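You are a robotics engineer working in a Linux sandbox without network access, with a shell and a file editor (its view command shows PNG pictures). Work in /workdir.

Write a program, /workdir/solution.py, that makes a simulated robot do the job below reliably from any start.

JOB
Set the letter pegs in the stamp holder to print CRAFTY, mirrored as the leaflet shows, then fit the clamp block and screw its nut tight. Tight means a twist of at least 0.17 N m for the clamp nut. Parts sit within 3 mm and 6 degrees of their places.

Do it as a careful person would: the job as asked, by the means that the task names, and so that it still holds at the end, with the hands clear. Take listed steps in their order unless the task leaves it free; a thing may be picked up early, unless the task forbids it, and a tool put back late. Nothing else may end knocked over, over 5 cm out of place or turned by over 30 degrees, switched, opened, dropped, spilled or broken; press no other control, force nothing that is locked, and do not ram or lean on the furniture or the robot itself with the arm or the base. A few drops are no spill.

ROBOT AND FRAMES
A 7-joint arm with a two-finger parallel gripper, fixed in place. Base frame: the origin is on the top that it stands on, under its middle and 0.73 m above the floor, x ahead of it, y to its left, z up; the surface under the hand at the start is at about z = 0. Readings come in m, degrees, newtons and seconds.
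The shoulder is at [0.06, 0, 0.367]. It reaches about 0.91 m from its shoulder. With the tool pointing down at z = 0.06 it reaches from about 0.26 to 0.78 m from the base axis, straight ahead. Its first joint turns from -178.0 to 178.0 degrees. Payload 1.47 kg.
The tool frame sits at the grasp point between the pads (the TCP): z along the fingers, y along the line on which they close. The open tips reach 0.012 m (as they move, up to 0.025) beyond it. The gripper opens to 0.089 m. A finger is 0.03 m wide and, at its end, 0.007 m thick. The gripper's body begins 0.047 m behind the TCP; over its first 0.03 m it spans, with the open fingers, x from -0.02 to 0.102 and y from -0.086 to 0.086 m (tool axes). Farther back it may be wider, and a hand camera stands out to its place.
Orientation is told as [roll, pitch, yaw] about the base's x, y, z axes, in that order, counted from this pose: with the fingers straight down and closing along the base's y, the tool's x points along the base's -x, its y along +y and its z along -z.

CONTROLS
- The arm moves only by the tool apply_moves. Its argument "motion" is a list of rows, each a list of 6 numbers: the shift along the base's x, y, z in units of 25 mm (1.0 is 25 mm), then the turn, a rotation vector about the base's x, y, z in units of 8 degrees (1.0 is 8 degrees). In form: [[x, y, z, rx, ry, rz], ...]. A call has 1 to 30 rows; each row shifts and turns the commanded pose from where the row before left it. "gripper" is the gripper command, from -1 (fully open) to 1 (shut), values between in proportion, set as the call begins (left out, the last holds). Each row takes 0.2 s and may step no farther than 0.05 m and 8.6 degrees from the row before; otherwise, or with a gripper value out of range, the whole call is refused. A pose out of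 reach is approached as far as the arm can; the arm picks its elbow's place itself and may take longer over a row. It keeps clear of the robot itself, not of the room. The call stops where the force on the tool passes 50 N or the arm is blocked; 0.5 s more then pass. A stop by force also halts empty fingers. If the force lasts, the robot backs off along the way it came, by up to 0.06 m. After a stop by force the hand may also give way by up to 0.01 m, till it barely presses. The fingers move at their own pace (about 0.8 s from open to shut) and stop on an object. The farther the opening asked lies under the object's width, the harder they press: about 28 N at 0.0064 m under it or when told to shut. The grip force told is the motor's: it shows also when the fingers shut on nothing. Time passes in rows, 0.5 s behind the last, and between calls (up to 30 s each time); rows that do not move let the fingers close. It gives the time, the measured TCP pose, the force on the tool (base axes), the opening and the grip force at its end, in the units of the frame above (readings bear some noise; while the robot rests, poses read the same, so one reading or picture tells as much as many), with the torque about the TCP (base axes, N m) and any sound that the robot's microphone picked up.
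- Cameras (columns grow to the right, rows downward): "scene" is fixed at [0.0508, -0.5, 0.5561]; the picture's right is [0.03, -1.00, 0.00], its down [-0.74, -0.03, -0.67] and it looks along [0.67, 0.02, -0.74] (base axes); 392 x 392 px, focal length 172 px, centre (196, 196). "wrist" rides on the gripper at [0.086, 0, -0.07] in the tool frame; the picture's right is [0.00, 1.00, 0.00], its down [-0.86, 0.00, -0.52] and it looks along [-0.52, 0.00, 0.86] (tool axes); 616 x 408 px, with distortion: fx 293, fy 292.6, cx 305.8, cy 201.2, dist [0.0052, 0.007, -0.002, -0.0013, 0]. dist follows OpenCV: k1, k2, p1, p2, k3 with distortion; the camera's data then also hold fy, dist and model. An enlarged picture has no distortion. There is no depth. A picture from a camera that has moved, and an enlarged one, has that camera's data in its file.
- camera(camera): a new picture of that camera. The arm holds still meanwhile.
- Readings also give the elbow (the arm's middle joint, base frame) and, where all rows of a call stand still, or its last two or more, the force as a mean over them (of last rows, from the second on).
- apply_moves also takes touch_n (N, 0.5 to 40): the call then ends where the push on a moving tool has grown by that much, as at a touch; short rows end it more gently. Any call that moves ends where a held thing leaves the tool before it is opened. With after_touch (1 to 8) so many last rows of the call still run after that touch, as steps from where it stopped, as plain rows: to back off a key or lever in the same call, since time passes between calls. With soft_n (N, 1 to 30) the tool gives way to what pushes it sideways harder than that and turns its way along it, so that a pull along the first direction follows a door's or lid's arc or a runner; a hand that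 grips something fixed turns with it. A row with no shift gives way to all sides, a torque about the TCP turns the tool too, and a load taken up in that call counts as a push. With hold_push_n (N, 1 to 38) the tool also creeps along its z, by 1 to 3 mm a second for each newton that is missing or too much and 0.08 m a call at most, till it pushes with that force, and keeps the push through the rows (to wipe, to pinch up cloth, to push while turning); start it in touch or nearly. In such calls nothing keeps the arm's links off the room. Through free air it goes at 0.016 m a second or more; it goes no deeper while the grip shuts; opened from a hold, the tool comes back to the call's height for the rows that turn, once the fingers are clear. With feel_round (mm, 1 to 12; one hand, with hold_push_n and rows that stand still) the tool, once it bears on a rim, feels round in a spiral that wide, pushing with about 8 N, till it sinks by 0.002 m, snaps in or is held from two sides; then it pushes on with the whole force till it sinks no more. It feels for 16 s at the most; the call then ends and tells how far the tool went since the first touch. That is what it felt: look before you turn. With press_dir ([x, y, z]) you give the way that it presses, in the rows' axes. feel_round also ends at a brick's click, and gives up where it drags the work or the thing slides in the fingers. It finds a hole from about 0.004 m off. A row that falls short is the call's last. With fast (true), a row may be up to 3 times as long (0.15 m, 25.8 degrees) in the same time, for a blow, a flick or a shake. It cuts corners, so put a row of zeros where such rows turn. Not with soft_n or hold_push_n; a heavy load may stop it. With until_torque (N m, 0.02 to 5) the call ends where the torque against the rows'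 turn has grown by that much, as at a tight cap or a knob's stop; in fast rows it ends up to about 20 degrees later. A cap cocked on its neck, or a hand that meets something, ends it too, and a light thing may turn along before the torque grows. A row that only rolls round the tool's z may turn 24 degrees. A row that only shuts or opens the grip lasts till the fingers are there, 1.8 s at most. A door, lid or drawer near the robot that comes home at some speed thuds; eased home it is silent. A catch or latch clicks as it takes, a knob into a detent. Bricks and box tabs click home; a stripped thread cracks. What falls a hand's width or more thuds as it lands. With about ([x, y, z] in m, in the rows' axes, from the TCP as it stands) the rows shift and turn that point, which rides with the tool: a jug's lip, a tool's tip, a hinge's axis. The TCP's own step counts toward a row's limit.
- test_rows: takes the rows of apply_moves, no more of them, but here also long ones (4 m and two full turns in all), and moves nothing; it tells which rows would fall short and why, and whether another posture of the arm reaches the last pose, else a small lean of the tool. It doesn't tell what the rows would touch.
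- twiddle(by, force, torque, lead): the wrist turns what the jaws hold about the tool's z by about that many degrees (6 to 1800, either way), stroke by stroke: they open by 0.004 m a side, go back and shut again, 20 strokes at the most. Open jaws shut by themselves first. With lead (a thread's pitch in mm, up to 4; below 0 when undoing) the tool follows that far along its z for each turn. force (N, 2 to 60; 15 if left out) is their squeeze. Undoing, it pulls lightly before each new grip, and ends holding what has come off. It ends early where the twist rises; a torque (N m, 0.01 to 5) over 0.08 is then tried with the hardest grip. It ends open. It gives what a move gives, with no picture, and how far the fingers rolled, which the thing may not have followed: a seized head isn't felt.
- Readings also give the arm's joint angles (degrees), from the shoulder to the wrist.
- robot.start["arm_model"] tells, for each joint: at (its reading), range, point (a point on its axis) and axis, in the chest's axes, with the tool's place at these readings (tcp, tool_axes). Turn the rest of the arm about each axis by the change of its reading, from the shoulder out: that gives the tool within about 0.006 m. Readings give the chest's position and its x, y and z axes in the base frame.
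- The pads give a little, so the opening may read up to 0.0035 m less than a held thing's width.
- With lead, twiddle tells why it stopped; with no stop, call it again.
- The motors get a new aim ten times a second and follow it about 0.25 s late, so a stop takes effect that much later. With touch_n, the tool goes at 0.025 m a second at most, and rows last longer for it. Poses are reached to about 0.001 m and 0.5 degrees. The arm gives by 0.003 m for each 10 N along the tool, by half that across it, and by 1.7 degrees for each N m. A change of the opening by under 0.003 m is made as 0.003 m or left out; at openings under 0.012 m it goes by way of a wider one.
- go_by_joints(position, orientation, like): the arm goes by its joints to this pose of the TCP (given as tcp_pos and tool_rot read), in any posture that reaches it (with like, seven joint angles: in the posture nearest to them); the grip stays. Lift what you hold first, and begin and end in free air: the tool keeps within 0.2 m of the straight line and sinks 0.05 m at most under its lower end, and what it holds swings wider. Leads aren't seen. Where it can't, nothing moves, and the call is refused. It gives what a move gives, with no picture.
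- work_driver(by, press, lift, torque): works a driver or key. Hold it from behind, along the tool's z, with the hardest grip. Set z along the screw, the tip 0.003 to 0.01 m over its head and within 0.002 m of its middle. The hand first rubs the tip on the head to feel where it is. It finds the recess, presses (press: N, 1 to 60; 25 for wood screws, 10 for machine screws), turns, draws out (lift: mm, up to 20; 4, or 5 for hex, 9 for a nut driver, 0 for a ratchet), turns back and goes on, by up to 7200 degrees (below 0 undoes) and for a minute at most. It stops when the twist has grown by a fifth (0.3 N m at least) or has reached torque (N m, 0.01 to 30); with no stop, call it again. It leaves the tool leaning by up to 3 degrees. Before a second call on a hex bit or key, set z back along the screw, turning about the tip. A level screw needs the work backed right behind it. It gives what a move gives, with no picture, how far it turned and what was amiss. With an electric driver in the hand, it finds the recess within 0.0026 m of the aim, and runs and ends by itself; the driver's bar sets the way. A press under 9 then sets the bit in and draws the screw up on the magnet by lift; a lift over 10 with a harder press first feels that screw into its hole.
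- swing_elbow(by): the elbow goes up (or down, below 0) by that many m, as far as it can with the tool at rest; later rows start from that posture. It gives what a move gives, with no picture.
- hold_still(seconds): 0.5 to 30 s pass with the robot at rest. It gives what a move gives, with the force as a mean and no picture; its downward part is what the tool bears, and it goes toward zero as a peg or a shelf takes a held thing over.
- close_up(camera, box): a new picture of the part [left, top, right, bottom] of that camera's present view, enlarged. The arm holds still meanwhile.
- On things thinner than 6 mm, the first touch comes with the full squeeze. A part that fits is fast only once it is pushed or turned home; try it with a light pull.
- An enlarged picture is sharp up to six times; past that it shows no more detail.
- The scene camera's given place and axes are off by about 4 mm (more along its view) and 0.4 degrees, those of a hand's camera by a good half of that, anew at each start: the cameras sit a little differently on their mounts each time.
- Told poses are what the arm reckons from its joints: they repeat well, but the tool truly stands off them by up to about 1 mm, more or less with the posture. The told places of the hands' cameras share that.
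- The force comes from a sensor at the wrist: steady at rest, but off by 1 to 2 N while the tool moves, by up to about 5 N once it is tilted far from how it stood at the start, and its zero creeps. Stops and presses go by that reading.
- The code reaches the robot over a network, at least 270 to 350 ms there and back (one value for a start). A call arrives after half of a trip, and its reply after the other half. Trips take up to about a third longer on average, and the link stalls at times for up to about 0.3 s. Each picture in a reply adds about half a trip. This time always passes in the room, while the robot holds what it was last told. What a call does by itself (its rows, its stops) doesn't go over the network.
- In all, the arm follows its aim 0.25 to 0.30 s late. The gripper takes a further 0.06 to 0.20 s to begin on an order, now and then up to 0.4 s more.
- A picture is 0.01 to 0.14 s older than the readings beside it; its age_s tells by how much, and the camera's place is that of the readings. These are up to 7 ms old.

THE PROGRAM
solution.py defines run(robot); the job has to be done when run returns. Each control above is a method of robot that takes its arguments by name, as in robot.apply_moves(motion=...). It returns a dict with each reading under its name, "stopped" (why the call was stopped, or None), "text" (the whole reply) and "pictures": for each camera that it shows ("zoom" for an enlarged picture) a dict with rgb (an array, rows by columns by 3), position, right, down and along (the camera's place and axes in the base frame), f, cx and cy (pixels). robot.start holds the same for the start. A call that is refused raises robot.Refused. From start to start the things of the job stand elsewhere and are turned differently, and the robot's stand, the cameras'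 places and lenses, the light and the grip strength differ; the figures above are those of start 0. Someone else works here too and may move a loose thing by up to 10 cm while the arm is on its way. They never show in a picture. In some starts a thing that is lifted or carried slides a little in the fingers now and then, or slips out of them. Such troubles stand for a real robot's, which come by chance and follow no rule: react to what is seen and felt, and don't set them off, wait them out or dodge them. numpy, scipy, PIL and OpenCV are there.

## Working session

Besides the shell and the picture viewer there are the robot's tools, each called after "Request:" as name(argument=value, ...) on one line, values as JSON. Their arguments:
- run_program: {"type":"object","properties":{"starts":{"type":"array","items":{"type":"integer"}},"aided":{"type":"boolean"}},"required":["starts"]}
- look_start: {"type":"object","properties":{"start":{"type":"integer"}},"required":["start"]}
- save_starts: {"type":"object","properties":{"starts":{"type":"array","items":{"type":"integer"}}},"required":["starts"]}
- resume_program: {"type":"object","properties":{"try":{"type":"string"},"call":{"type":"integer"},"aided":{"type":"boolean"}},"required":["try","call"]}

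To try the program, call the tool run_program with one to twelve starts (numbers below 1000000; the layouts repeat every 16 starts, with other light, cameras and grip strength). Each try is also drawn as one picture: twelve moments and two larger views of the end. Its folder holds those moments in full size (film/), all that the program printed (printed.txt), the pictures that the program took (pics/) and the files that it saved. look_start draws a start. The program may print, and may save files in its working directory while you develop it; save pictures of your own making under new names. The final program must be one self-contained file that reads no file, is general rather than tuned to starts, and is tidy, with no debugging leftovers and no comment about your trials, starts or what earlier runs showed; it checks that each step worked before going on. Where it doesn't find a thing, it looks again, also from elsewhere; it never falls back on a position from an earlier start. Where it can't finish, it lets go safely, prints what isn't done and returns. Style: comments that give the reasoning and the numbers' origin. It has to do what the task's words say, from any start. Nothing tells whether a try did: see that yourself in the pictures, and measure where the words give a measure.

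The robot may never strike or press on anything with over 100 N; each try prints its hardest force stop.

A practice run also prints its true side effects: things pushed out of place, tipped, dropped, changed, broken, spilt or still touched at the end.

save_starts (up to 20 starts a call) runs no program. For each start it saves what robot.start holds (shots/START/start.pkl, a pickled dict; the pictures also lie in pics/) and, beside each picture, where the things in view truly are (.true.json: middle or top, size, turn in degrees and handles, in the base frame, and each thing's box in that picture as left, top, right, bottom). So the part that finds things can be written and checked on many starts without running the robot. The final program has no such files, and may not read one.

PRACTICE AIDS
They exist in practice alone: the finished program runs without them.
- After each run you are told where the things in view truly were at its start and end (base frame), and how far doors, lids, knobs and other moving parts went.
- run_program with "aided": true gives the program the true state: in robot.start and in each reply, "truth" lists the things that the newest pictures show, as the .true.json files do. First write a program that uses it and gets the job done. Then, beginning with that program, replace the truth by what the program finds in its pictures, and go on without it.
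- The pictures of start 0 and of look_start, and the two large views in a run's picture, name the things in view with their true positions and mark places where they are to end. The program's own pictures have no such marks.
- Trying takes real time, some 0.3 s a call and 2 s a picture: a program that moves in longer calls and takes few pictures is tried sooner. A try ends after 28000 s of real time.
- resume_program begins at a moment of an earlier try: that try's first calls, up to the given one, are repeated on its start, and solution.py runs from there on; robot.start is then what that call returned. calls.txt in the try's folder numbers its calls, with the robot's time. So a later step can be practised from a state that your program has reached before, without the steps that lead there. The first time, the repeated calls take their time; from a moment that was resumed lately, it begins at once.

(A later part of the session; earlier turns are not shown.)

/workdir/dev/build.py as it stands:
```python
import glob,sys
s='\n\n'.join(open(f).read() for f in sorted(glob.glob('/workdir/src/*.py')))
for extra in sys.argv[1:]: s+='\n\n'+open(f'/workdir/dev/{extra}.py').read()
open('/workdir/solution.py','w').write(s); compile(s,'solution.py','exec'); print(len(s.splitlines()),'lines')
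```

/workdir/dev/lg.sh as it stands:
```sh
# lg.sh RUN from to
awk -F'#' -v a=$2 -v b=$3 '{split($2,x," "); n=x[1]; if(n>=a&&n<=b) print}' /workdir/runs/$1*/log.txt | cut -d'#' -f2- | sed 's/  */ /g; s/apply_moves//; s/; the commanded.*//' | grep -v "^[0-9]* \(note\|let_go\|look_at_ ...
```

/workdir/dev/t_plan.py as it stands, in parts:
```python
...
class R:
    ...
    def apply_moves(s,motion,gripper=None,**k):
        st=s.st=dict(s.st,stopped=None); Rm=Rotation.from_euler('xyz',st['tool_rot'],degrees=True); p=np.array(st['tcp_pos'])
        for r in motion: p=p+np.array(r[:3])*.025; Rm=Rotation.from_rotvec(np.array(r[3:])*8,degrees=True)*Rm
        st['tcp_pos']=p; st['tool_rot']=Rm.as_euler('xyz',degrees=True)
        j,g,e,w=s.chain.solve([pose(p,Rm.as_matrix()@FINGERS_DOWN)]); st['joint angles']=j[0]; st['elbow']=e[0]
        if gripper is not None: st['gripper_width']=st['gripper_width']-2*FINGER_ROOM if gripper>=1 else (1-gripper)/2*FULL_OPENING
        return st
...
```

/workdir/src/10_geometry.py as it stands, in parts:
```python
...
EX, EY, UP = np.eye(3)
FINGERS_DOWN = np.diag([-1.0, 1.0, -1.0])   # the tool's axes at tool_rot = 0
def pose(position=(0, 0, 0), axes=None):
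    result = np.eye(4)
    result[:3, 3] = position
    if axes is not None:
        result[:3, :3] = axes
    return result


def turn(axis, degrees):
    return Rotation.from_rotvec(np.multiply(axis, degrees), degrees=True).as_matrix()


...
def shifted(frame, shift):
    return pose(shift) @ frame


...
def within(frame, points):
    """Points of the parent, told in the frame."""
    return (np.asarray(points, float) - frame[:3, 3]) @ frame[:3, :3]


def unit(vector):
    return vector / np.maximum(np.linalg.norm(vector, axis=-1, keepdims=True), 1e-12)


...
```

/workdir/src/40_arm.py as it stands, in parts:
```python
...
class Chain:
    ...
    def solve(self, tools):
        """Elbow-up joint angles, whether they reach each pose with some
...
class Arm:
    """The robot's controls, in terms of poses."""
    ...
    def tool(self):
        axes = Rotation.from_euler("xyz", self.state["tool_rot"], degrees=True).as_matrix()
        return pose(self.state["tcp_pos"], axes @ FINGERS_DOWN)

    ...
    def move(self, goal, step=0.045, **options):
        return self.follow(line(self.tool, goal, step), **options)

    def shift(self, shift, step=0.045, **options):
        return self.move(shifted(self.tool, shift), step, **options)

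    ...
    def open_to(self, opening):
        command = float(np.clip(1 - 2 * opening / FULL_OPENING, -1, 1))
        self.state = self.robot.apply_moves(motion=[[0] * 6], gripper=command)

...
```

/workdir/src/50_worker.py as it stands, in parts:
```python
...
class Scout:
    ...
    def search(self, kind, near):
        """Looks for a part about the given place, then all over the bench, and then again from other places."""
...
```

Request:
run_program(starts=[32,33,34,35,36,37,39,40,43,44], aided=true)

```text
start 32: the program ran to its end; ended at 3054 s after 1401 calls; force stops 0; side effects: none; picture: runs/027_start32/film.png
truly, at the start (base frame, m): red letter peg middle [0.423, -0.393, 0.024], turned 19.0 degrees; white letter peg middle [0.474, -0.45, 0.018], turned 168.0 degrees; orange letter peg middle [0.262, -0.421, 0.024], turned 118.0 degrees; blue letter peg middle [0.286, -0.466, 0.024], turned -115.0 degrees; yellow letter peg middle [0.167, -0.508, 0.018], turned 116.0 degrees; green letter peg middle [0.27, -0.211, 0.024], turned -82.0 degrees; clamp block middle [0.266, -0.299, 0.016], turned -130.0 degrees; clamp nut middle [0.155, -0.642, 0.006], turned -39.0 degrees; stamp holder middle [0.33, -0.455, 0.033], turned -90.0 degrees; stamp project board middle [0.33, -0.455, 0.007], turned -90.0 degrees; pink letter peg middle [0.26, -0.595, 0.024], turned -90.0 degrees; purple letter peg middle [0.4, -0.225, 0.024], turned 0.0 degrees
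truly, at the end (base frame, m): red letter peg middle [0.358, -0.294, 0.016], turned 90.0 degrees; white letter peg middle [0.474, -0.45, 0.018], turned 168.0 degrees; orange letter peg middle [0.262, -0.421, 0.024], turned 118.0 degrees; blue letter peg middle [0.286, -0.466, 0.024], turned -115.0 degrees; yellow letter peg middle [0.167, -0.508, 0.018], turned 116.0 degrees; green letter peg middle [0.27, -0.211, 0.024], turned -82.0 degrees; clamp block middle [0.263, -0.328, 0.016], turned -140.0 degrees; clamp nut middle [0.155, -0.642, 0.006], turned -39.0 degrees; purple letter peg middle [0.4, -0.225, 0.024], turned 0.0 degrees; stamp holder middle [0.33, -0.455, 0.033], turned -90.0 degrees; stamp project board middle [0.33, -0.455, 0.007], turned -90.0 degrees; stamp leaflet middle [0.624, -0.459, 0.133], turned -90.0 degrees; pink letter peg middle [0.26, -0.595, 0.024], turned -90.0 degrees
Setback: the way was cut short (stopped in row 18: the held thing left the tool; the commanded pose is now the measured one).
While freeing the hand: peg Y is not in the fingers.
Setback: the way was cut short (stopped in row 11: the held thing left the tool; the commanded pose is now the measured one).
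While freeing the hand: peg Y is not in the fingers.
Setback: the way was cut short (stopped in row 9: the held thing left the tool; the commanded pose is now the measured one).
While freeing the hand: peg Y is not in the fingers.
Setback: the way was cut short (stopped in row 5: the held thing left the tool; the commanded pose is now the measured one).
While freeing the hand: peg Y is not in the fingers.
Setback: peg Y is not in the fingers.
Setback: peg Y is not in the fingers.
Setback: the way was cut short (stopped in row 15: the held thing left the tool; the commanded pose is now the measured one).
While freeing the hand: peg Y is not in the fingers.
Setback: the way was cut short (stopped in row 15: the held thing left the tool; the commanded pose is now the measured one).
While freeing the hand: peg Y is not in the fingers.
Stopped: too much has gone wrong. Not done: peg Y, peg T, peg F, peg A, peg R, peg C, clamp block, clamp nut.
t 3054 cpu 227 calls 1401

start 33: the program ran to its end; ended at 1243 s after 571 calls; force stops 0; side effects: none; picture: runs/027_start33/film.png
truly, at the start (base frame, m): red letter peg middle [0.293, -0.673, 0.01], turned -180.0 degrees; white letter peg middle [0.157, -0.491, 0.024], turned 155.0 degrees; blue letter peg middle [0.282, -0.069, 0.024], turned -34.0 degrees; yellow letter peg middle [0.204, -0.237, 0.024], turned -16.0 degrees; green letter peg middle [0.388, -0.179, 0.024], turned 149.0 degrees; clamp block middle [0.195, -0.55, 0.016], turned 34.0 degrees; clamp nut middle [0.337, -0.672, 0.006], turned 24.0 degrees; stamp leaflet middle [0.544, -0.327, 0.133], turned -87.0 degrees; purple letter peg middle [0.35, -0.125, 0.024], turned 0.0 degrees; stamp holder middle [0.28, -0.355,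 0.033], turned -90.0 degrees; stamp project board middle [0.28, -0.355, 0.007], turned -90.0 degrees
truly, at the end (base frame, m): red letter peg middle [0.279, -0.288, 0.046], turned -90.0 degrees; white letter peg middle [0.279, -0.303, 0.046], turned -90.0 degrees; orange letter peg middle [0.279, -0.319, 0.046], turned -90.0 degrees; blue letter peg middle [0.279, -0.335, 0.046], turned -90.0 degrees; yellow letter peg middle [0.279, -0.351, 0.046], turned -90.0 degrees; green letter peg middle [0.279, -0.367, 0.046], turned -89.0 degrees; clamp block middle [0.28, -0.401, 0.038], turned -90.0 degrees; clamp nut middle [0.28, -0.415, 0.054], turned -111.0 degrees; stamp holder middle [0.28, -0.355, 0.033], turned -90.0 degrees; stamp project board middle [0.28, -0.355, 0.007], turned -90.0 degrees; stamp leaflet middle [0.544, -0.327, 0.133], turned -87.0 degrees; pink letter peg middle [0.21, -0.495, 0.024], turned -90.0 degrees; purple letter peg middle [0.35, -0.125, 0.024], turned 0.0 degrees; sample on an easel middle [0.56, -0.727, 0.119], turned -102.0 degrees
Setback: the way was cut short (stopped in row 8: the held thing left the tool; the commanded pose is now the measured one).
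While freeing the hand: peg A is not in the fingers.
Setback: the way was cut short (stopped in row 5: the held thing left the tool; the commanded pose is now the measured one).
While freeing the hand: peg C is not in the fingers.
Setback: peg C is not in the fingers.
Setback: the way was cut short (stopped in row 21: the held thing left the tool; the commanded pose is now the measured one).
While freeing the hand: peg C is not in the fingers.
Setback: the way was cut short (stopped in row 4: the held thing left the tool; the commanded pose is now the measured one).
While freeing the hand: peg C is not in the fingers.
Setback: clamp block is not in the fingers.
The stamp is set and its nut is tight.
t 1243 cpu 73 calls 571

start 34: the program ran to its end; ended at 772 s after 327 calls; force stops 0; side effects: none; picture: runs/027_start34/film.png
truly, at the start (base frame, m): red letter peg middle [0.122, -0.558, 0.024], turned 54.0 degrees; white letter peg middle [0.198, -0.162, 0.024], turned 171.0 degrees; orange letter peg middle [0.328, -0.481, 0.024], turned -20.0 degrees; blue letter peg middle [0.188, -0.325, 0.024], turned -22.0 degrees; yellow letter peg middle [0.35, -0.614, 0.024], turned -36.0 degrees; green letter peg middle [0.285, -0.5, 0.024], turned 143.0 degrees; clamp block middle [0.385, -0.301, 0.01], turned -85.0 degrees; clamp nut middle [0.15, -0.385, 0.012], turned 139.0 degrees; pink letter peg middle [0.16, -0.545, 0.024], turned -90.0 degrees
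truly, at the end (base frame, m): red letter peg middle [0.229, -0.337, 0.046], turned -90.0 degrees; white letter peg middle [0.229, -0.352, 0.046], turned -90.0 degrees; orange letter peg middle [0.229, -0.368, 0.046], turned -90.0 degrees; blue letter peg middle [0.229, -0.384, 0.046], turned -90.0 degrees; yellow letter peg middle [0.229, -0.4, 0.046], turned -90.0 degrees; green letter peg middle [0.229, -0.416, 0.046], turned -90.0 degrees; clamp block middle [0.229, -0.451, 0.038], turned -90.0 degrees; clamp nut middle [0.23, -0.465, 0.054], turned 139.0 degrees; stamp holder middle [0.23, -0.405, 0.033], turned -90.0 degrees; stamp project board middle [0.23, -0.405, 0.007], turned -90.0 degrees; pink letter peg middle [0.16, -0.545, 0.024], turned -90.0 degrees; purple letter peg middle [0.3, -0.175, 0.024], turned 0.0 degrees; stamp leaflet middle [0.496, -0.332, 0.133], turned -91.0 degrees
The stamp is set and its nut is tight.
t 772 cpu 28 calls 327

start 35: the program ran to its end; ended at 1346 s after 621 calls; force stops 0; side effects: none; picture: runs/027_start35/film.png
truly, at the start (base frame, m): red letter peg middle [0.747, -0.062, 0.018], turned -26.0 degrees; white letter peg middle [0.431, 0.042, 0.024], turned 1.0 degrees; orange letter peg middle [0.669, -0.154, 0.024], turned 134.0 degrees; blue letter peg middle [0.625, 0.073, 0.01], turned -70.0 degrees; yellow letter peg middle [0.842, -0.24, 0.018], turned 128.0 degrees; green letter peg middle [0.432, -0.103, 0.024], turned -115.0 degrees; clamp block middle [0.71, -0.14, 0.016], turned -36.0 degrees; clamp nut middle [0.571, 0.032, 0.012], turned 62.0 degrees; stamp holder middle [0.52, -0.053, 0.033], turned -45.0 degrees; pink letter peg middle [0.569, -0.202, 0.024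], turned -45.0 degrees; stamp project board middle [0.52, -0.053, 0.007], turned -45.0 degrees
truly, at the end (base frame, m): red letter peg middle [0.471, -0.006, 0.046], turned -45.0 degrees; white letter peg middle [0.482, -0.017, 0.046], turned -45.0 degrees; orange letter peg middle [0.493, -0.028, 0.046], turned -45.0 degrees; blue letter peg middle [0.505, -0.039, 0.046], turned -45.0 degrees; yellow letter peg middle [0.516, -0.051, 0.046], turned -45.0 degrees; green letter peg middle [0.527, -0.062, 0.046], turned -45.0 degrees; clamp block middle [0.553, -0.087, 0.038], turned -45.0 degrees; clamp nut middle [0.562, -0.096, 0.054], turned -18.0 degrees; stamp holder middle [0.52, -0.054, 0.033], turned -45.0 degrees; stamp project board middle [0.52, -0.053, 0.007], turned -45.0 degrees; pink letter peg middle [0.569, -0.202, 0.024], turned -45.0 degrees; purple letter peg middle [0.407, 0.16, 0.024], turned 40.0 degrees; stamp leaflet middle [0.718, 0.145, 0.133], turned -45.0 degrees
Setback: the way was cut short (stopped in row 14: the held thing left the tool; the commanded pose is now the measured one).
While freeing the hand: peg A is not in the fingers.
Setback: the way was cut short (stopped in row 6: the held thing left the tool; the commanded pose is now the measured one).
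While freeing the hand: peg A is not in the fingers.
Setback: clamp nut is not in the fingers.
The stamp is set and its nut is tight.
t 1346 cpu 64 calls 621

start 36: the program ran to its end; ended at 641 s after 258 calls; force stops 0; side effects: none; picture: runs/027_start36/film.png
truly, at the start (base frame, m): red letter peg middle [0.446, -0.447, 0.018], turned -4.0 degrees; white letter peg middle [0.405, -0.14, 0.024], turned -59.0 degrees; orange letter peg middle [0.108, -0.29, 0.018], turned -81.0 degrees; blue letter peg middle [0.39, -0.073, 0.024], turned 59.0 degrees; yellow letter peg middle [0.124, -0.58, 0.008], turned 74.0 degrees; green letter peg middle [0.298, -0.466, 0.024], turned -172.0 degrees; clamp block middle [0.249, -0.093, 0.016], turned 6.0 degrees; clamp nut middle [0.266, -0.582, 0.012], turned -172.0 degrees; stamp holder middle [0.28, -0.305, 0.033], turned -90.0 degrees; pink letter peg middle [0.21, -0.445, 0.024], turned -90.0 degrees; stamp project board middle [0.28, -0.305, 0.007], turned -90.0 degrees; purple letter peg middle [0.35, -0.075, 0.024], turned 0.0 degrees; stamp leaflet middle [0.572, -0.333, 0.133], turned -91.0 degrees
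truly, at the end (base frame, m): red letter peg middle [0.281, -0.236, 0.046], turned -90.0 degrees; white letter peg middle [0.281, -0.252, 0.046], turned -90.0 degrees; orange letter peg middle [0.281, -0.268, 0.046], turned -90.0 degrees; blue letter peg middle [0.28, -0.284, 0.046], turned -91.0 degrees; yellow letter peg middle [0.28, -0.3, 0.046], turned -91.0 degrees; green letter peg middle [0.28, -0.316, 0.046], turned -90.0 degrees; clamp block middle [0.28, -0.351, 0.038], turned -91.0 degrees; clamp nut middle [0.28, -0.365, 0.054], turned 34.0 degrees; stamp holder middle [0.28, -0.305, 0.033], turned -90.0 degrees; stamp project board middle [0.28, -0.305, 0.007], turned -90.0 degrees; pink letter peg middle [0.21, -0.445, 0.024], turned -90.0 degrees; purple letter peg middle [0.35, -0.075, 0.024], turned 0.0 degrees; stamp leaflet middle [0.572, -0.333, 0.133], turned -91.0 degrees
The stamp is set and its nut is tight.
t 640 cpu 21 calls 258

start 37: the program ran to its end; ended at 556 s after 224 calls; force stops 0; side effects: none; picture: runs/027_start37/film.png
truly, at the start (base frame, m): red letter peg middle [0.382, -0.652, 0.024], turned -150.0 degrees; white letter peg middle [0.352, -0.507, 0.024], turned -151.0 degrees; orange letter peg middle [0.219, -0.325, 0.024], turned -121.0 degrees; blue letter peg middle [0.375, -0.303, 0.024], turned -56.0 degrees; yellow letter peg middle [0.389, -0.531, 0.024], turned -59.0 degrees; green letter peg middle [0.366, -0.264, 0.024], turned -56.0 degrees; clamp block middle [0.299, -0.133, 0.016], turned 83.0 degrees; clamp nut middle [0.188, -0.45, 0.012], turned 178.0 degrees; purple letter peg middle [0.35, -0.175, 0.024], turned 0.0 degrees; stamp leaflet middle [0.567, -0.363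, 0.133], turned -93.0 degrees; stamp holder middle [0.28, -0.405, 0.033], turned -90.0 degrees; stamp project board middle [0.28, -0.405, 0.007], turned -90.0 degrees
truly, at the end (base frame, m): red letter peg middle [0.279, -0.336, 0.046], turned -90.0 degrees; white letter peg middle [0.279, -0.352, 0.046], turned -90.0 degrees; orange letter peg middle [0.279, -0.368, 0.046], turned -90.0 degrees; blue letter peg middle [0.279, -0.384, 0.046], turned -90.0 degrees; yellow letter peg middle [0.279, -0.4, 0.046], turned -90.0 degrees; green letter peg middle [0.279, -0.415, 0.046], turned -90.0 degrees; clamp block middle [0.279, -0.451, 0.038], turned -90.0 degrees; clamp nut middle [0.28, -0.464, 0.054], turned 36.0 degrees; stamp holder middle [0.28, -0.404, 0.033], turned -90.0 degrees; stamp project board middle [0.28, -0.405, 0.007], turned -90.0 degrees; pink letter peg middle [0.21, -0.545, 0.024], turned -90.0 degrees; purple letter peg middle [0.35, -0.175, 0.024], turned 0.0 degrees; stamp leaflet middle [0.567, -0.363, 0.133], turned -93.0 degrees
The stamp is set and its nut is tight.
t 555 cpu 21 calls 224

start 39: the program ran to its end; ended at 869 s after 369 calls; force stops 0; side effects: none; picture: runs/027_start39/film.png
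truly, at the start (base frame, m): red letter peg middle [0.373, 0.293, 0.024], turned 69.0 degrees; white letter peg middle [0.292, 0.211, 0.024], turned -111.0 degrees; orange letter peg middle [0.562, 0.445, 0.018], turned 20.0 degrees; blue letter peg middle [0.089, 0.446, 0.024], turned 165.0 degrees; yellow letter peg middle [0.443, 0.205, 0.024], turned -110.0 degrees; green letter peg middle [0.359, 0.394, 0.024], turned 109.0 degrees; clamp block middle [0.384, 0.183, 0.014], turned 113.0 degrees; clamp nut middle [0.203, 0.464, 0.01], turned -170.0 degrees; pink letter peg middle [0.345, 0.26, 0.024], turned 0.0 degrees; stamp holder middle [0.205, 0.33, 0.033], turned 0.0 degrees; sample on an easel middle [0.577, 0.61, 0.119], turned -12.0 degrees; stamp project board middle [0.205, 0.33, 0.007], turned 0.0 degrees; stamp leaflet middle [0.213, 0.602, 0.133], turned 2.0 degrees
truly, at the end (base frame, m): red letter peg middle [0.138, 0.329, 0.046], turned 0.0 degrees; white letter peg middle [0.154, 0.329, 0.046], turned 0.0 degrees; orange letter peg middle [0.17, 0.329, 0.046], turned 0.0 degrees; blue letter peg middle [0.186, 0.329, 0.046], turned 0.0 degrees; yellow letter peg middle [0.202, 0.329, 0.046], turned 0.0 degrees; green letter peg middle [0.217, 0.329, 0.046], turned 0.0 degrees; clamp block middle [0.252, 0.329, 0.038], turned 0.0 degrees; clamp nut middle [0.266, 0.329, 0.054], turned 136.0 degrees; stamp holder middle [0.206, 0.329, 0.033], turned 0.0 degrees; stamp project board middle [0.205, 0.33, 0.007], turned 0.0 degrees; pink letter peg middle [0.345, 0.26, 0.024], turned 0.0 degrees; purple letter peg middle [-0.025, 0.4, 0.024], turned 90.0 degrees; stamp leaflet middle [0.213, 0.602, 0.133], turned 2.0 degrees
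Setback: the way was cut short (stopped in row 7: the held thing left the tool; the commanded pose is now the measured one).
While freeing the hand: peg F is not in the fingers.
Setback: clamp nut has slid too far in the fingers.
The stamp is set and its nut is tight.
t 868 cpu 56 calls 369

start 40: the program ran to its end; ended at 617 s after 266 calls; force stops 0; side effects: none; picture: runs/027_start40/film.png
truly, at the start (base frame, m): red letter peg middle [0.106, -0.57, 0.018], turned 41.0 degrees; white letter peg middle [0.289, -0.08, 0.024], turned -32.0 degrees; orange letter peg middle [0.18, -0.357, 0.024], turned -4.0 degrees; blue letter peg middle [0.408, -0.343, 0.024], turned -117.0 degrees; yellow letter peg middle [0.348, -0.412, 0.024], turned 34.0 degrees; green letter peg middle [0.13, -0.315, 0.008], turned -46.0 degrees; clamp block middle [0.305, -0.18, 0.016], turned 105.0 degrees; clamp nut middle [0.279, -0.664, 0.006], turned 23.0 degrees; stamp leaflet middle [0.55, -0.232, 0.133], turned -92.0 degrees; purple letter peg middle [0.35, -0.075, 0.024], turned 0.0 degrees; stamp holder middle [0.28, -0.305, 0.033], turned -90.0 degrees; stamp project board middle [0.28, -0.305, 0.007], turned -90.0 degrees
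truly, at the end (base frame, m): red letter peg middle [0.28, -0.236, 0.046], turned -90.0 degrees; white letter peg middle [0.28, -0.252, 0.046], turned -90.0 degrees; orange letter peg middle [0.28, -0.268, 0.046], turned -90.0 degrees; blue letter peg middle [0.28, -0.284, 0.046], turned -90.0 degrees; yellow letter peg middle [0.28, -0.3, 0.046], turned -90.0 degrees; green letter peg middle [0.28, -0.315, 0.046], turned -90.0 degrees; clamp block middle [0.28, -0.351, 0.038], turned -90.0 degrees; clamp nut middle [0.28, -0.364, 0.054], turned 135.0 degrees; stamp holder middle [0.28, -0.304, 0.033], turned -90.0 degrees; stamp project board middle [0.28, -0.305, 0.007], turned -90.0 degrees; pink letter peg middle [0.21, -0.445, 0.024], turned -90.0 degrees; stamp leaflet middle [0.55, -0.232, 0.133], turned -92.0 degrees; purple letter peg middle [0.35, -0.075, 0.024], turned 0.0 degrees; sample on an easel middle [0.56, -0.677, 0.119], turned -102.0 degrees
Setback: the way was cut short (stopped in row 11: the held thing left the tool; the commanded pose is now the measured one).
While freeing the hand: clamp block is not in the fingers.
The stamp is set and its nut is tight.
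t 616 cpu 22 calls 266

start 43: the program ran to its end; ended at 646 s after 253 calls; force stops 0; side effects: none; picture: runs/027_start43/film.png
truly, at the start (base frame, m): red letter peg middle [0.358, -0.605, 0.024], turned 124.0 degrees; white letter peg middle [0.266, -0.275, 0.024], turned -78.0 degrees; orange letter peg middle [0.44, -0.453, 0.024], turned 33.0 degrees; blue letter peg middle [0.359, -0.015, 0.008], turned 143.0 degrees; yellow letter peg middle [0.421, -0.573, 0.024], turned -37.0 degrees; green letter peg middle [0.354, -0.167, 0.024], turned 16.0 degrees; clamp block middle [0.233, -0.538, 0.016], turned 36.0 degrees; clamp nut middle [0.298, -0.663, 0.007], turned -158.0 degrees; purple letter peg middle [0.4, -0.125, 0.024], turned 0.0 degrees; stamp holder middle [0.33, -0.355, 0.033], turned -90.0 degrees; stamp project board middle [0.33, -0.355, 0.007], turned -90.0 degrees; stamp leaflet middle [0.582, -0.309, 0.133], turned -88.0 degrees; pink letter peg middle [0.26, -0.495, 0.024], turned -90.0 degrees
truly, at the end (base frame, m): red letter peg middle [0.329, -0.287, 0.046], turned -90.0 degrees; white letter peg middle [0.329, -0.303, 0.046], turned -90.0 degrees; orange letter peg middle [0.329, -0.319, 0.046], turned -90.0 degrees; blue letter peg middle [0.329, -0.334, 0.046], turned -90.0 degrees; yellow letter peg middle [0.329, -0.35, 0.046], turned -90.0 degrees; green letter peg middle [0.329, -0.367, 0.046], turned -90.0 degrees; clamp block middle [0.33, -0.402, 0.038], turned -90.0 degrees; clamp nut middle [0.33, -0.415, 0.054], turned -49.0 degrees; stamp holder middle [0.33, -0.355, 0.033], turned -90.0 degrees; stamp project board middle [0.33, -0.355, 0.007], turned -90.0 degrees; stamp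 leaflet middle [0.582, -0.309, 0.133], turned -88.0 degrees; pink letter peg middle [0.26, -0.495, 0.024], turned -90.0 degrees; purple letter peg middle [0.4, -0.125, 0.024], turned 0.0 degrees; sample on an easel middle [0.61, -0.727, 0.119], turned -102.0 degrees
The stamp is set and its nut is tight.
t 645 cpu 25 calls 253

start 44: the program ran to its end; ended at 763 s after 327 calls; force stops 0; side effects: none; picture: runs/027_start44/film.png
truly, at the start (base frame, m): red letter peg middle [0.187, -0.661, 0.024], turned 55.0 degrees; white letter peg middle [0.145, -0.487, 0.024], turned 27.0 degrees; orange letter peg middle [0.321, -0.225, 0.024], turned -70.0 degrees; blue letter peg middle [0.141, -0.373, 0.024], turned -124.0 degrees; yellow letter peg middle [0.298, -0.739, 0.008], turned 75.0 degrees; green letter peg middle [0.387, -0.292, 0.008], turned 6.0 degrees; clamp block middle [0.279, -0.365, 0.016], turned 105.0 degrees; clamp nut middle [0.32, -0.495, 0.012], turned 13.0 degrees; pink letter peg middle [0.16, -0.545, 0.024], turned -90.0 degrees; stamp holder middle [0.23, -0.405, 0.033], turned -90.0 degrees; stamp project board middle [0.23, -0.405, 0.007], turned -90.0 degrees
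truly, at the end (base frame, m): red letter peg middle [0.23, -0.337, 0.046], turned -90.0 degrees; white letter peg middle [0.23, -0.353, 0.046], turned -90.0 degrees; orange letter peg middle [0.23, -0.369, 0.046], turned -90.0 degrees; blue letter peg middle [0.23, -0.385, 0.046], turned -90.0 degrees; yellow letter peg middle [0.23, -0.401, 0.046], turned -90.0 degrees; green letter peg middle [0.23, -0.417, 0.046], turned -90.0 degrees; clamp block middle [0.23, -0.453, 0.038], turned -91.0 degrees; clamp nut middle [0.23, -0.465, 0.054], turned -153.0 degrees; stamp holder middle [0.23, -0.405, 0.033], turned -90.0 degrees; stamp project board middle [0.23, -0.405, 0.007], turned -90.0 degrees; pink letter peg middle [0.16, -0.545, 0.024], turned -90.0 degrees; purple letter peg middle [0.3, -0.175, 0.024], turned 0.0 degrees; stamp leaflet middle [0.509, -0.406, 0.133], turned -94.0 degrees
The stamp is set and its nut is tight.
t 762 cpu 34 calls 327
```

```bash
cd /workdir; python dev/rep.py 27 | cut -c1-900
```

```text
027_start32 3050.7 s: #43 !! the way was cut short (stopped in row 18: the held thing ; #45 search peg Y; #62 Y turni 20 p10; #89 Y turni 20 p20; #95 !! the way was cut short (stopped in row 11: the held thing ; #97 search peg Y; #115 Y turni 16 p20; #140 Y turni 16 p20; #148 Y ~ held 0.71; #151 SLID Y -3,2; #151 Y ~ held 0.65; #151 Y swivel 72.0 ; #171 Y turni 16 p20; #194 put_aside; #200 search peg Y; #218 Y turni 16 p20; #229 Y ~ held 0.69; #247 Y turni 16 p20; #270 put_aside; #276 search peg Y; #294 Y turni 16 p20; #300 !! the way was cut short (stopped in row 9: the held thing l; #302 search peg Y; #308 make_out peg Y; #325 search peg Y; #344 Y turni 16 p20; #353 Y ~ held 0.71; #365 Y ~ held 0.71; #368 put_aside; #374 search peg Y; #392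 Y turni 16 p20; #400 Y ~ held 0.69; #403 Y ~ held 0.69; #423 Y turni 16 p20; #437 Y ~ held 0.70; #446 put_aside; #452 search peg Y; #470 Y turni 16 
027_start33 1242.6 s: #46 Y turni 16 p10; #71 Y turni 16 p20; #79 SLID Y 3,-1; #123 SLID T 3,-2; #170 !! the way was cut short (stopped in row 8: the held thing l; #172 search peg A; #193 A turni 20 p30; #201 SLID A 3,-1; #235 R ~ held 0.70; #252 !! the way was cut short (stopped in row 5: the held thing l; #254 search peg C; #278 C turni 20 p30; #282 !! peg C is not in the fingers; #285 search peg C; #310 C turni 20 p30; #316 !! the way was cut short (stopped in row 21: the held thing ; #318 search peg C; #340 C turni 20 p0; #367 C turni 20 p20; #391 !! the way was cut short (stopped in row 4: the held thing l; #393 search peg C; #397 make_out peg C; #425 C turni 20 p20; #434 SLID C 3,0; #473 !! clamp block is not in the fingers; #475 search clamp block; #519 nut turni 25 p10
027_start34 771.5 s: #36 Y turni 16 p0; #70 T turni 16 p10; #124 A turni 20 p0; #221 block turni 50 p50; #230 block ~ held 0.63
027_start35 1345.7 s: #98 ~ askew x3 peg A 0.73 [ 83.  93.; #103 A turni 16 p0; #110 A ~ held 0.62; #128 A turni 16 p20; #134 !! the way was cut short (stopped in row 14: the held thing ; #136 search peg A; #152 ~ askew x3 peg A 0.53 [49. 67.  ; #152 search peg A; #160 A turni 36 p0; #185 A turni 16 p20; #191 !! the way was cut short (stopped in row 6: the held thing l; #193 search peg A; #213 A turni 16 p20; #225 A ~ held 0.71; #234 put_aside; #240 search peg A; #259 A turni 16 p20; #269 A ~ held 0.71; #277 A ~ held 0.71; #288 put_aside; #295 search peg A; #313 A turni 16 p20; #323 A ~ held 0.71; #342 put_aside; #349 search peg A; #367 A turni 16 p20; #377 A ~ held 0.70; #385 A ~ held 0.71; #393 A ~ held 0.71; #393 A swivel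 70.0 ; #424 R turni 20 p50; #509 !! clamp nut is not in the fingers; #511 search clamp nut; #535 nut turni 25 p70; #562 nut turni 25 p20; #575 SLID nut -7,3
027_start36 640.4 s: #132 R turni 20 p20; #189 block turni 20 p10
027_start37 555.1 s: #36 Y turni 16 p10
027_start39 868.0 s: #31 make_out clamp block; #40 make_out clamp nut; #110 !! the way was cut short (stopped in row 7: the held thing l; #112 search peg F; #135 F turni 16 p0; #214 SLID R -1,4; #284 nut turni 25 p0; #307 SLID nut 1,5; #307 !! clamp nut has slid too far in the fingers
027_start40 616.4 s: #152 C turni 20 p20; #196 !! the way was cut short (stopped in row 11: the held thing ; #198 search clamp block
027_start43 645.1 s: #102 A turni 20 p20; #109 SLID A 3,-1; #205 nut turni 25 p10
027_start44 762.1 s: #113 ~ askew x3 peg R 0.67 [ 68.  98.; #117 R turni 20 p30; #124 R ~ held 0.71; #145 R turni 20 p20; #189 C turni 20 p0; #214 C turni 20 p20; #221 SLID C 3,-0; #260 block turni 50 p0; #300 SLID nut -0,4
```

```bash
cd /workdir; sh dev/lg.sh 027_start32 160 200 | cut -c1-190; python - <<'EOF'
import re,glob
# all drops: the use / hold / pitch of the grasp that preceded, and totals by use
from collections import Counter
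tot=Counter(); drop=Counter()
for f in sorted(glob.glob('/workdir/runs/02[3457]_*/log.txt')):
    last=None
    for l in open(f):
        m=re.search(r'= (fitting|turning|rough) w (\d+) hold \[(.*)\] pitch (\d+)',l)
        if m: last=m; tot[m[1]]+=1
        if ('left the tool' in l and '!! the way' in l or 'is not in the fingers' in l) and last:
            drop[last[1]]+=1; print(f.split('/')[3],last[0], l.split()[1]); last=None
print(tot,drop)
EOF
```

```text
166 ~ askew x3 peg Y 0.97 [ 95. 99. 0. 50. 100.] at [-136.7 92.2 16.8] err [0.4 0.2 0.8] dyaw 0.5 tilt 90/90
171 = peg Y 1.01 at [-136.3 92.4 16. ] err [ 0.6 -0.1 0. ] dyaw -0.1 tilt 90/90
171 = turning w 16 hold [ 0. 0. 21.] pitch 20
173 .  {'touch_n': 5} z0.0354 w0.0295 F [-0.09, -0.22, -0.42] q7 -70 
174 .  {'gripper': 1.0} z0.0356 w0.0160 F [0.0, -0.23, -0.16] q7 -70 
175 .  {'touch_n': 12} z0.1028 w0.0160 F [0.15, -0.06, -0.36] q7 -100 
175 set_down
175 bring_over_spot
179 ~ held 0.79 [ 69. 87. 0. 50. 100.] was [-0.2 0. 20.9] true [ 0.6 -0.2 20.2]
179 = hold [ 2.3 0. 20. ] swivel 69.9 err [0.4 0.1 2.7] dyaw 0.1 tilt 0/0
179 = peg E 0.83 at [-230.7 70.3 23. ] err [1. 1.5 0. ] dyaw 0.8 tilt 0/0
181 .  {'touch_n': 4} z0.0496 w0.0155 F [0.6, 0.1, 2.1] q7 -165 stopped in row 2: touch
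182 .  {'touch_n': 12} z0.0953 w0.0155 F [-0.03, -0.7, -0.24] q7 -162 
182 bring_over_spot
185 ~ held 0.73 [ 60. 84. 0. 50. 100.] was [ 2.3 0. 20. ] true [ 1. -0.1 20.4]
185 = hold [ 2.3 0. 20. ] swivel 69.9 err [0.2 0. 2.4] dyaw 0.1 tilt 0/1
185 = peg E 0.86 at [-230.9 70.5 23. ] err [1.2 1.7 0. ] dyaw 0.8 tilt 0/0
187 .  {'touch_n': 4} z0.0489 w0.0155 F [-0.1, -0.4, -0.6] q7 -165 stopped in row 2: touch
188 .  {'touch_n': 12} z0.0956 w0.0155 F [0.18, -0.69, -0.39] q7 -162 
188 bring_over_spot
191 ~ held 0.84 [ 76. 92. 0. 50. 100.] was [ 2.3 0. 20. ] true [ 0.2 0.7 19.9]
191 = hold [ 2.3 0. 20. ] swivel 69.9 err [0.2 1. 3. ] dyaw 0.1 tilt 0/0
191 = peg E 0.85 at [-230.5 70. 23. ] err [0.8 1.3 0. ] dyaw 1.0 tilt 0/0
193 .  {'touch_n': 4} z0.0490 w0.0155 F [0.2, -0.6, 0.6] q7 -164 stopped in row 2: touch
194 .  {'touch_n': 12} z0.0955 w0.0155 F [0.13, -0.62, -0.4] q7 -162 
194 put_aside
197 .  {'touch_n': 3} z0.0414 w0.0155 F [0.0, -0.2, -0.2] q7 -151 stopped in row 3: touch
200 search peg Y
023_start1 = fitting w 20 hold [ 9.5  0.  25. ] pitch 0 #184
023_start11 = turning w 20 hold [ 0.  0. 23.] pitch 20 #104
023_start5 = fitting w 20 hold [-9.5 -0.  25. ] pitch 0 #130
025_start13 = fitting w 20 hold [-5. -0. 28.] pitch 0 #199
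025_start31 = fitting w 20 hold [ 9.5  0.  25. ] pitch 0 #129
025_start7 = fitting w 20 hold [ 9.5  0.  25. ] pitch 0 #111
025_start9 = fitting w 25 hold [ 0.   0.  21.9] pitch 0 #203
027_start32 = fitting w 20 hold [ 9.5  0.  25. ] pitch 0 #43
027_start32 = turning w 20 hold [ 0.  0. 23.] pitch 20 #95
027_start32 = turning w 16 hold [ 0.  0. 21.] pitch 20 #300
027_start32 = turning w 16 hold [ 0.  0. 21.] pitch 20 #554
027_start32 = turning w 16 hold [ 0.  0. 21.] pitch 20 #625
027_start32 = turning w 16 hold [ 0.  0. 21.] pitch 20 #811
027_start32 = turning w 16 hold [ 0.  0. 21.] pitch 20 #1016
027_start32 = turning w 16 hold [ 0.  0. 21.] pitch 20 #1358
027_start33 = fitting w 20 hold [-9.5 -0.  25. ] pitch 0 #170
027_start33 = fitting w 20 hold [ 9.5  0.  25. ] pitch 0 #252
027_start33 = turning w 20 hold [ 0.  0. 25.] pitch 30 #282
027_start33 = turning w 20 hold [ 0.  0. 25.] pitch 30 #316
027_start33 = fitting w 20 hold [ 9.5  0.  25. ] pitch 0 #391
027_start33 = fitting w 20 hold [ 5.  0. 28.] pitch 0 #473
027_start35 = turning w 16 hold [ 0.  0. 21.] pitch 20 #134
027_start35 = turning w 16 hold [ 0.  0. 21.] pitch 20 #191
027_start35 = fitting w 25 hold [ 0.   0.  21.9] pitch 0 #509
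027_start39 = fitting w 20 hold [ 9.5  0.  25. ] pitch 0 #110
027_start40 = fitting w 20 hold [-5. -0. 28.] pitch 0 #196
Counter({'fitting': 200, 'turning': 107}) Counter({'fitting': 14, 'turning': 12})
```

```bash
cd /workdir; cat > solution.py <<'EOF'
def run(robot):
    s = robot.start
    print({k: s[k] for k in ('tcp_pos','tool_rot','joint angles','elbow','force','ft_torque')})
    r = robot.close_up(camera='scene', box=[60,60,260,260])
    r = robot.camera(camera='wrist')
    for k in range(3):
        r = robot.apply_moves(motion=[[0,0,-0.06,0,0,0],[0]*6,[0]*6])
        print(r['tcp_pos'], r['force'], r['ft_torque'])
EOF
sed -n 179,183p runs/027_start32/calls.txt
```

```text
179 369.6 s close_up
180 372.2 s apply_moves
181 375.3 s apply_moves
182 378.5 s apply_moves
183 379.1 s test_rows
```

Request:
resume_program(try="027_start32", call=181, aided=true)

```text
start 32: the program ran to its end; ended at 381 s after 5 calls; force stops 0; side effects: st Y is still touched; st clamp is still touched; picture: runs/028_start32/film.png
truly, at the start (base frame, m): red letter peg middle [0.423, -0.393, 0.024], turned 19.0 degrees; white letter peg middle [0.474, -0.45, 0.018], turned 168.0 degrees; orange letter peg middle [0.262, -0.421, 0.024], turned 118.0 degrees; blue letter peg middle [0.286, -0.466, 0.024], turned -115.0 degrees; yellow letter peg middle [0.167, -0.508, 0.018], turned 116.0 degrees; green letter peg middle [0.27, -0.211, 0.024], turned -82.0 degrees; clamp block middle [0.266, -0.299, 0.016], turned -130.0 degrees; clamp nut middle [0.155, -0.642, 0.006], turned -39.0 degrees; stamp holder middle [0.33, -0.455, 0.033], turned -90.0 degrees; stamp project board middle [0.33, -0.455, 0.007], turned -90.0 degrees; pink letter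 peg middle [0.26, -0.595, 0.024], turned -90.0 degrees; purple letter peg middle [0.4, -0.225, 0.024], turned 0.0 degrees
truly, at the end (base frame, m): red letter peg middle [0.341, -0.235, 0.041], turned 130.0 degrees; white letter peg middle [0.474, -0.45, 0.018], turned 168.0 degrees; orange letter peg middle [0.262, -0.421, 0.024], turned 118.0 degrees; blue letter peg middle [0.286, -0.466, 0.024], turned -115.0 degrees; yellow letter peg middle [0.167, -0.508, 0.018], turned 116.0 degrees; green letter peg middle [0.27, -0.211, 0.024], turned -82.0 degrees; clamp nut middle [0.155, -0.642, 0.006], turned -39.0 degrees; purple letter peg middle [0.4, -0.225, 0.024], turned 0.0 degrees; stamp holder middle [0.33, -0.455, 0.033], turned -90.0 degrees; stamp project board middle [0.33, -0.455, 0.007], turned -90.0 degrees; pink letter peg middle [0.26, -0.595, 0.024], turned -90.0 degrees; stamp leaflet middle [0.624, -0.459, 0.133], turned -90.0 degrees
{'tcp_pos': [0.3259, -0.2466, 0.0493], 'tool_rot': [0.5, 69.9, -139.5], 'joint angles': [-93.6, 48.7, 18.1, 125.0, 51.5, 63.2, -164.8], 'elbow': [0.06, -0.254, 0.5228], 'force': [0.6, 0.1, 2.1], 'ft_torque': [-0.07, 0.13, 0.01]}
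[0.326, -0.2465, 0.0486] [-0.2, 0.6, 4.5] [-0.22, 0.32, -0.05]
[0.3262, -0.2464, 0.0482] [-0.1, 0.4, 5.7] [-0.31, 0.42, -0.09]
[0.3264, -0.2468, 0.0474] [-0.6, 0.4, 8.2] [-0.46, 0.6, -0.03]
```

```bash
cd /workdir; python dev/build.py spy; ls runs/028_start32/ runs/028_start32/pics runs/028_start32/film | head -50; grep -n "clamp block" runs/027_start32/log.txt | head -12 | cut -c1-170
```

```text
1975 lines
runs/028_start32/:
calls.txt
film
film.png
pics
printed.txt
solution.py

runs/028_start32/film:
00_0s.png
01_18s.png
02_51s.png
03_73s.png
04_95s.png
05_116s.png
06_149s.png
07_180s.png
08_228s.png
09_268s.png
10_336s.png
11_381s.png

runs/028_start32/pics:
220_zoom.json
220_zoom.png
221_wrist.json
221_wrist.png
15:  44.1 #33    = clamp block 0.79 at [-155.3  -65.    16. ] err [-0.3  0.2  0. ] dyaw -0.3 tilt 0/0
```

View /workdir/runs/028_start32/pics/220_zoom.png

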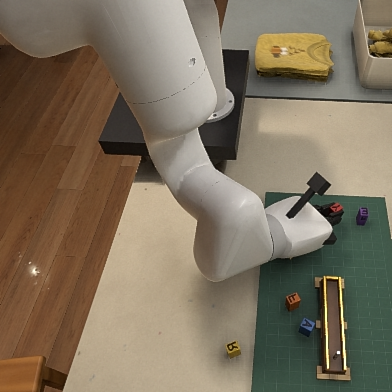

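View /workdir/runs/028_start32/film/11_381s.png

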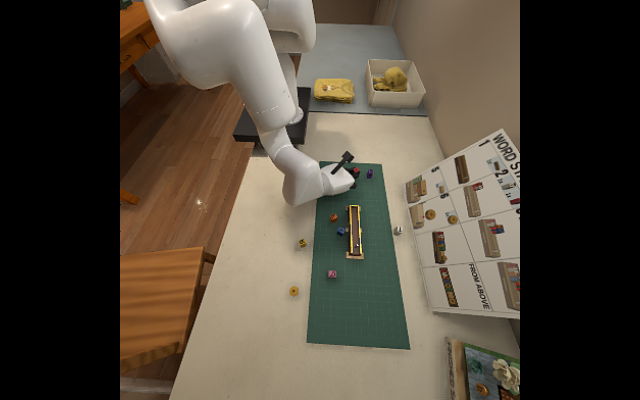

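```bash
cd /workdir; python - <<'EOF'
import pickle,numpy as np
S=pickle.load(open('runs/027_start32/spy.pkl','rb'))
last=None
for s in S['shots']:
    T=s['truth'].get('clamp block')
    if T:
        k=(tuple(T['centre']),T['yaw'],T.get('tilt'))
        if k!=last: print(s['n'],k,T.get('size')); last=k
EOF
grep -n "put_aside" -B4 runs/027_start35/log.txt | grep "touch_n': 4" | cut -c1-140;  grep "touch_n': 4}" runs/02[345]_*/log.txt runs/027_*/log.txt | awk '{for(i=1;i<=NF;i++) if($i ~ /^z0/) print substr($i,1,6)}' | sort | uniq -c | head -30 | tr '\n' ' '
```

```text
5 ((0.266, -0.299, 0.016), -130.0, 0) [0.05, 0.02, 0.02]
185 ((0.265, -0.3, 0.016), -131.0, 0) [0.05, 0.02, 0.02]
203 ((0.264, -0.301, 0.016), -131.0, 0) [0.05, 0.02, 0.02]
261 ((0.265, -0.301, 0.016), -131.0, 0) [0.05, 0.02, 0.02]
267 ((0.265, -0.302, 0.016), -131.0, 0) [0.05, 0.02, 0.02]
279 ((0.264, -0.302, 0.016), -132.0, 0) [0.05, 0.02, 0.02]
359 ((0.265, -0.303, 0.016), -132.0, 0) [0.05, 0.02, 0.02]
365 ((0.264, -0.304, 0.016), -132.0, 0) [0.05, 0.02, 0.02]
377 ((0.264, -0.305, 0.016), -133.0, 0) [0.05, 0.02, 0.02]
443 ((0.264, -0.306, 0.016), -133.0, 0) [0.05, 0.02, 0.02]
484 ((0.264, -0.306, 0.016), -134.0, 0) [0.05, 0.02, 0.02]
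490 ((0.264, -0.307, 0.016), -134.0, 0) [0.05, 0.02, 0.02]
502 ((0.264, -0.308, 0.016), -134.0, 0) [0.05, 0.02, 0.02]
588 ((0.264, -0.309, 0.016), -134.0, 0) [0.05, 0.02, 0.02]
594 ((0.264, -0.31, 0.016), -134.0, 0) [0.05, 0.02, 0.02]
606 ((0.265, -0.31, 0.016), -135.0, 0) [0.05, 0.02, 0.02]
660 ((0.263, -0.31, 0.016), -135.0, 0) [0.05, 0.02, 0.02]
666 ((0.263, -0.311, 0.016), -135.0, 0) [0.05, 0.02, 0.02]
678 ((0.264, -0.312, 0.016), -135.0, 0) [0.05, 0.02, 0.02]
707 ((0.264, -0.312, 0.016), -136.0, 0) [0.05, 0.02, 0.02]
713 ((0.264, -0.313, 0.016), -136.0, 0) [0.05, 0.02, 0.02]
754 ((0.264, -0.314, 0.016), -136.0, 0) [0.05, 0.02, 0.02]
760 ((0.265, -0.314, 0.016), -136.0, 0) [0.05, 0.02, 0.02]
772 ((0.264, -0.314, 0.016), -136.0, 0) [0.05, 0.02, 0.02]
804 ((0.265, -0.314, 0.016), -136.0, 0) [0.05, 0.02, 0.02]
816 ((0.264, -0.315, 0.016), -136.0, 0) [0.05, 0.02, 0.02]
844 ((0.264, -0.315, 0.016), -137.0, 0) [0.05, 0.02, 0.02]
850 ((0.263, -0.316, 0.016), -137.0, 0) [0.05, 0.02, 0.02]
862 ((0.264, -0.317, 0.016), -137.0, 0) [0.05, 0.02, 0.02]
891 ((0.263, -0.317, 0.016), -137.0, 0) [0.05, 0.02, 0.02]
897 ((0.264, -0.318, 0.016), -137.0, 0) [0.05, 0.02, 0.02]
938 ((0.264, -0.319, 0.016), -137.0, 0) [0.05, 0.02, 0.02]
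1011 ((0.264, -0.319, 0.016), -138.0, 0) [0.05, 0.02, 0.02]
1021 ((0.264, -0.32, 0.016), -138.0, 0) [0.05, 0.02, 0.02]
1049 ((0.264, -0.321, 0.016), -138.0, 0) [0.05, 0.02, 0.02]
1055 ((0.263, -0.321, 0.016), -138.0, 0) [0.05, 0.02, 0.02]
1096 ((0.263, -0.322, 0.016), -138.0, 0) [0.05, 0.02, 0.02]
1102 ((0.264, -0.322, 0.016), -138.0, 0) [0.05, 0.02, 0.02]
1114 ((0.264, -0.323, 0.016), -139.0, 0) [0.05, 0.02, 0.02]
1175 ((0.264, -0.323, 0.016), -138.0, 0) [0.05, 0.02, 0.02]
1181 ((0.263, -0.323, 0.016), -139.0, 0) [0.05, 0.02, 0.02]
1193 ((0.262, -0.323, 0.016), -139.0, 0) [0.05, 0.02, 0.02]
1222 ((0.262, -0.324, 0.016), -139.0, 0) [0.05, 0.02, 0.02]
1228 ((0.262, -0.325, 0.016), -139.0, 0) [0.05, 0.02, 0.02]
1300 ((0.262, -0.326, 0.016), -139.0, 0) [0.05, 0.02, 0.02]
1306 ((0.263, -0.326, 0.016), -139.0, 0) [0.05, 0.02, 0.02]
1318 ((0.263, -0.327, 0.016), -139.0, 0) [0.05, 0.02, 0.02]
1353 ((0.263, -0.328, 0.016), -139.0, 0) [0.05, 0.02, 0.02]
1363 ((0.263, -0.328, 0.016), -140.0, 0) [0.05, 0.02, 0.02]
210- 435.8 #233  . apply_moves {'touch_n': 4} z0.0414 w0.0156 F [0.0, -2.3, 1.4] q7 -149 stopped in row 2: touch; the commanded pose now li 
253- 541.5 #287  . apply_moves {'touch_n': 4} z0.0449 w0.0156 F [0.3, -1.9, 0.4] q7 -168 stopped in row 2: touch; the commanded pose now li 
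296- 647.3 #341  . apply_moves {'touch_n': 4} z0.0395 w0.0156 F [0.0, -2.0, 0.3] q7 -168 stopped in row 2: touch; the commanded pose now li 
      1 z0.028       3 z0.029      10 z0.030       3 z0.031       4 z0.032       2 z0.033       7 z0.034      17 z0.035       6 z0.036       5 z0.037       1 z0.038      10 z0.039       1 z0.040       7 z0.041       1 z0.042       1 z0.043       3 z0.044       3 z0.045       4 z0.046      20 z0.047      21 z0.048      10 z0.049       4 z0.050       5 z0.069      33 z0.070      35 z0.071      46 z0.072      21 z0.073       1 z0.074       2 z0.075 
```

```bash
cd /workdir
cat > dev/x_probe.py <<'EOF'
def run(robot):
    arm = Arm(robot); arm.open_to(0.016)
    axes = turn(UP, 90) @ turn(EY, 70) @ FINGERS_DOWN
    top = np.array([0.167, -0.508, 0.036]); out = unit(axes[:, 2] * (1, 1, 0)); side = axes[:, 1]
    print(axes.round(2))
    first = pose(top + 0.04 * out + 0.12 * UP, axes)
    j = arm.chain.solve([first])
    arm.state = robot.go_by_joints(position=[float(v) for v in first[:3, 3]], orientation=[0, 70, 90], like=[float(v) for v in j[0][0]])
    for h, s in [(h, 0) for h in (0.04, 0.055, 0.07, 0.085, 0.1, 0.115, 0.13, 0.15, 0.17, 0.19, 0.21)] + [(0.1, s) for s in (0.02, 0.035, 0.05, 0.065, -0.02, -0.035, -0.05)]:
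        t = pose(top + h * out + s * side + 0.045 * UP, axes)
        arm.move(shifted(arm.tool, (t[2, 3] - arm.tool[2, 3]) * UP)); arm.move(t)
        f0, m0 = arm.force, np.array(arm.state['ft_torque'])
        free = arm.move(shifted(t, -0.048 * UP), touch_n=3)
        p = within(arm.tool, top)
        print('h %.3f s %.3f z %.4f' % (h, s, arm.tool[2, 3]), 'free' if free else 'touch', 'peg top in tool', (p * 1e3).round(1), (arm.force - f0).round(1))
    arm.shift(0.1 * UP)
EOF
python dev/build.py x_probe
```

```text
1913 lines
```

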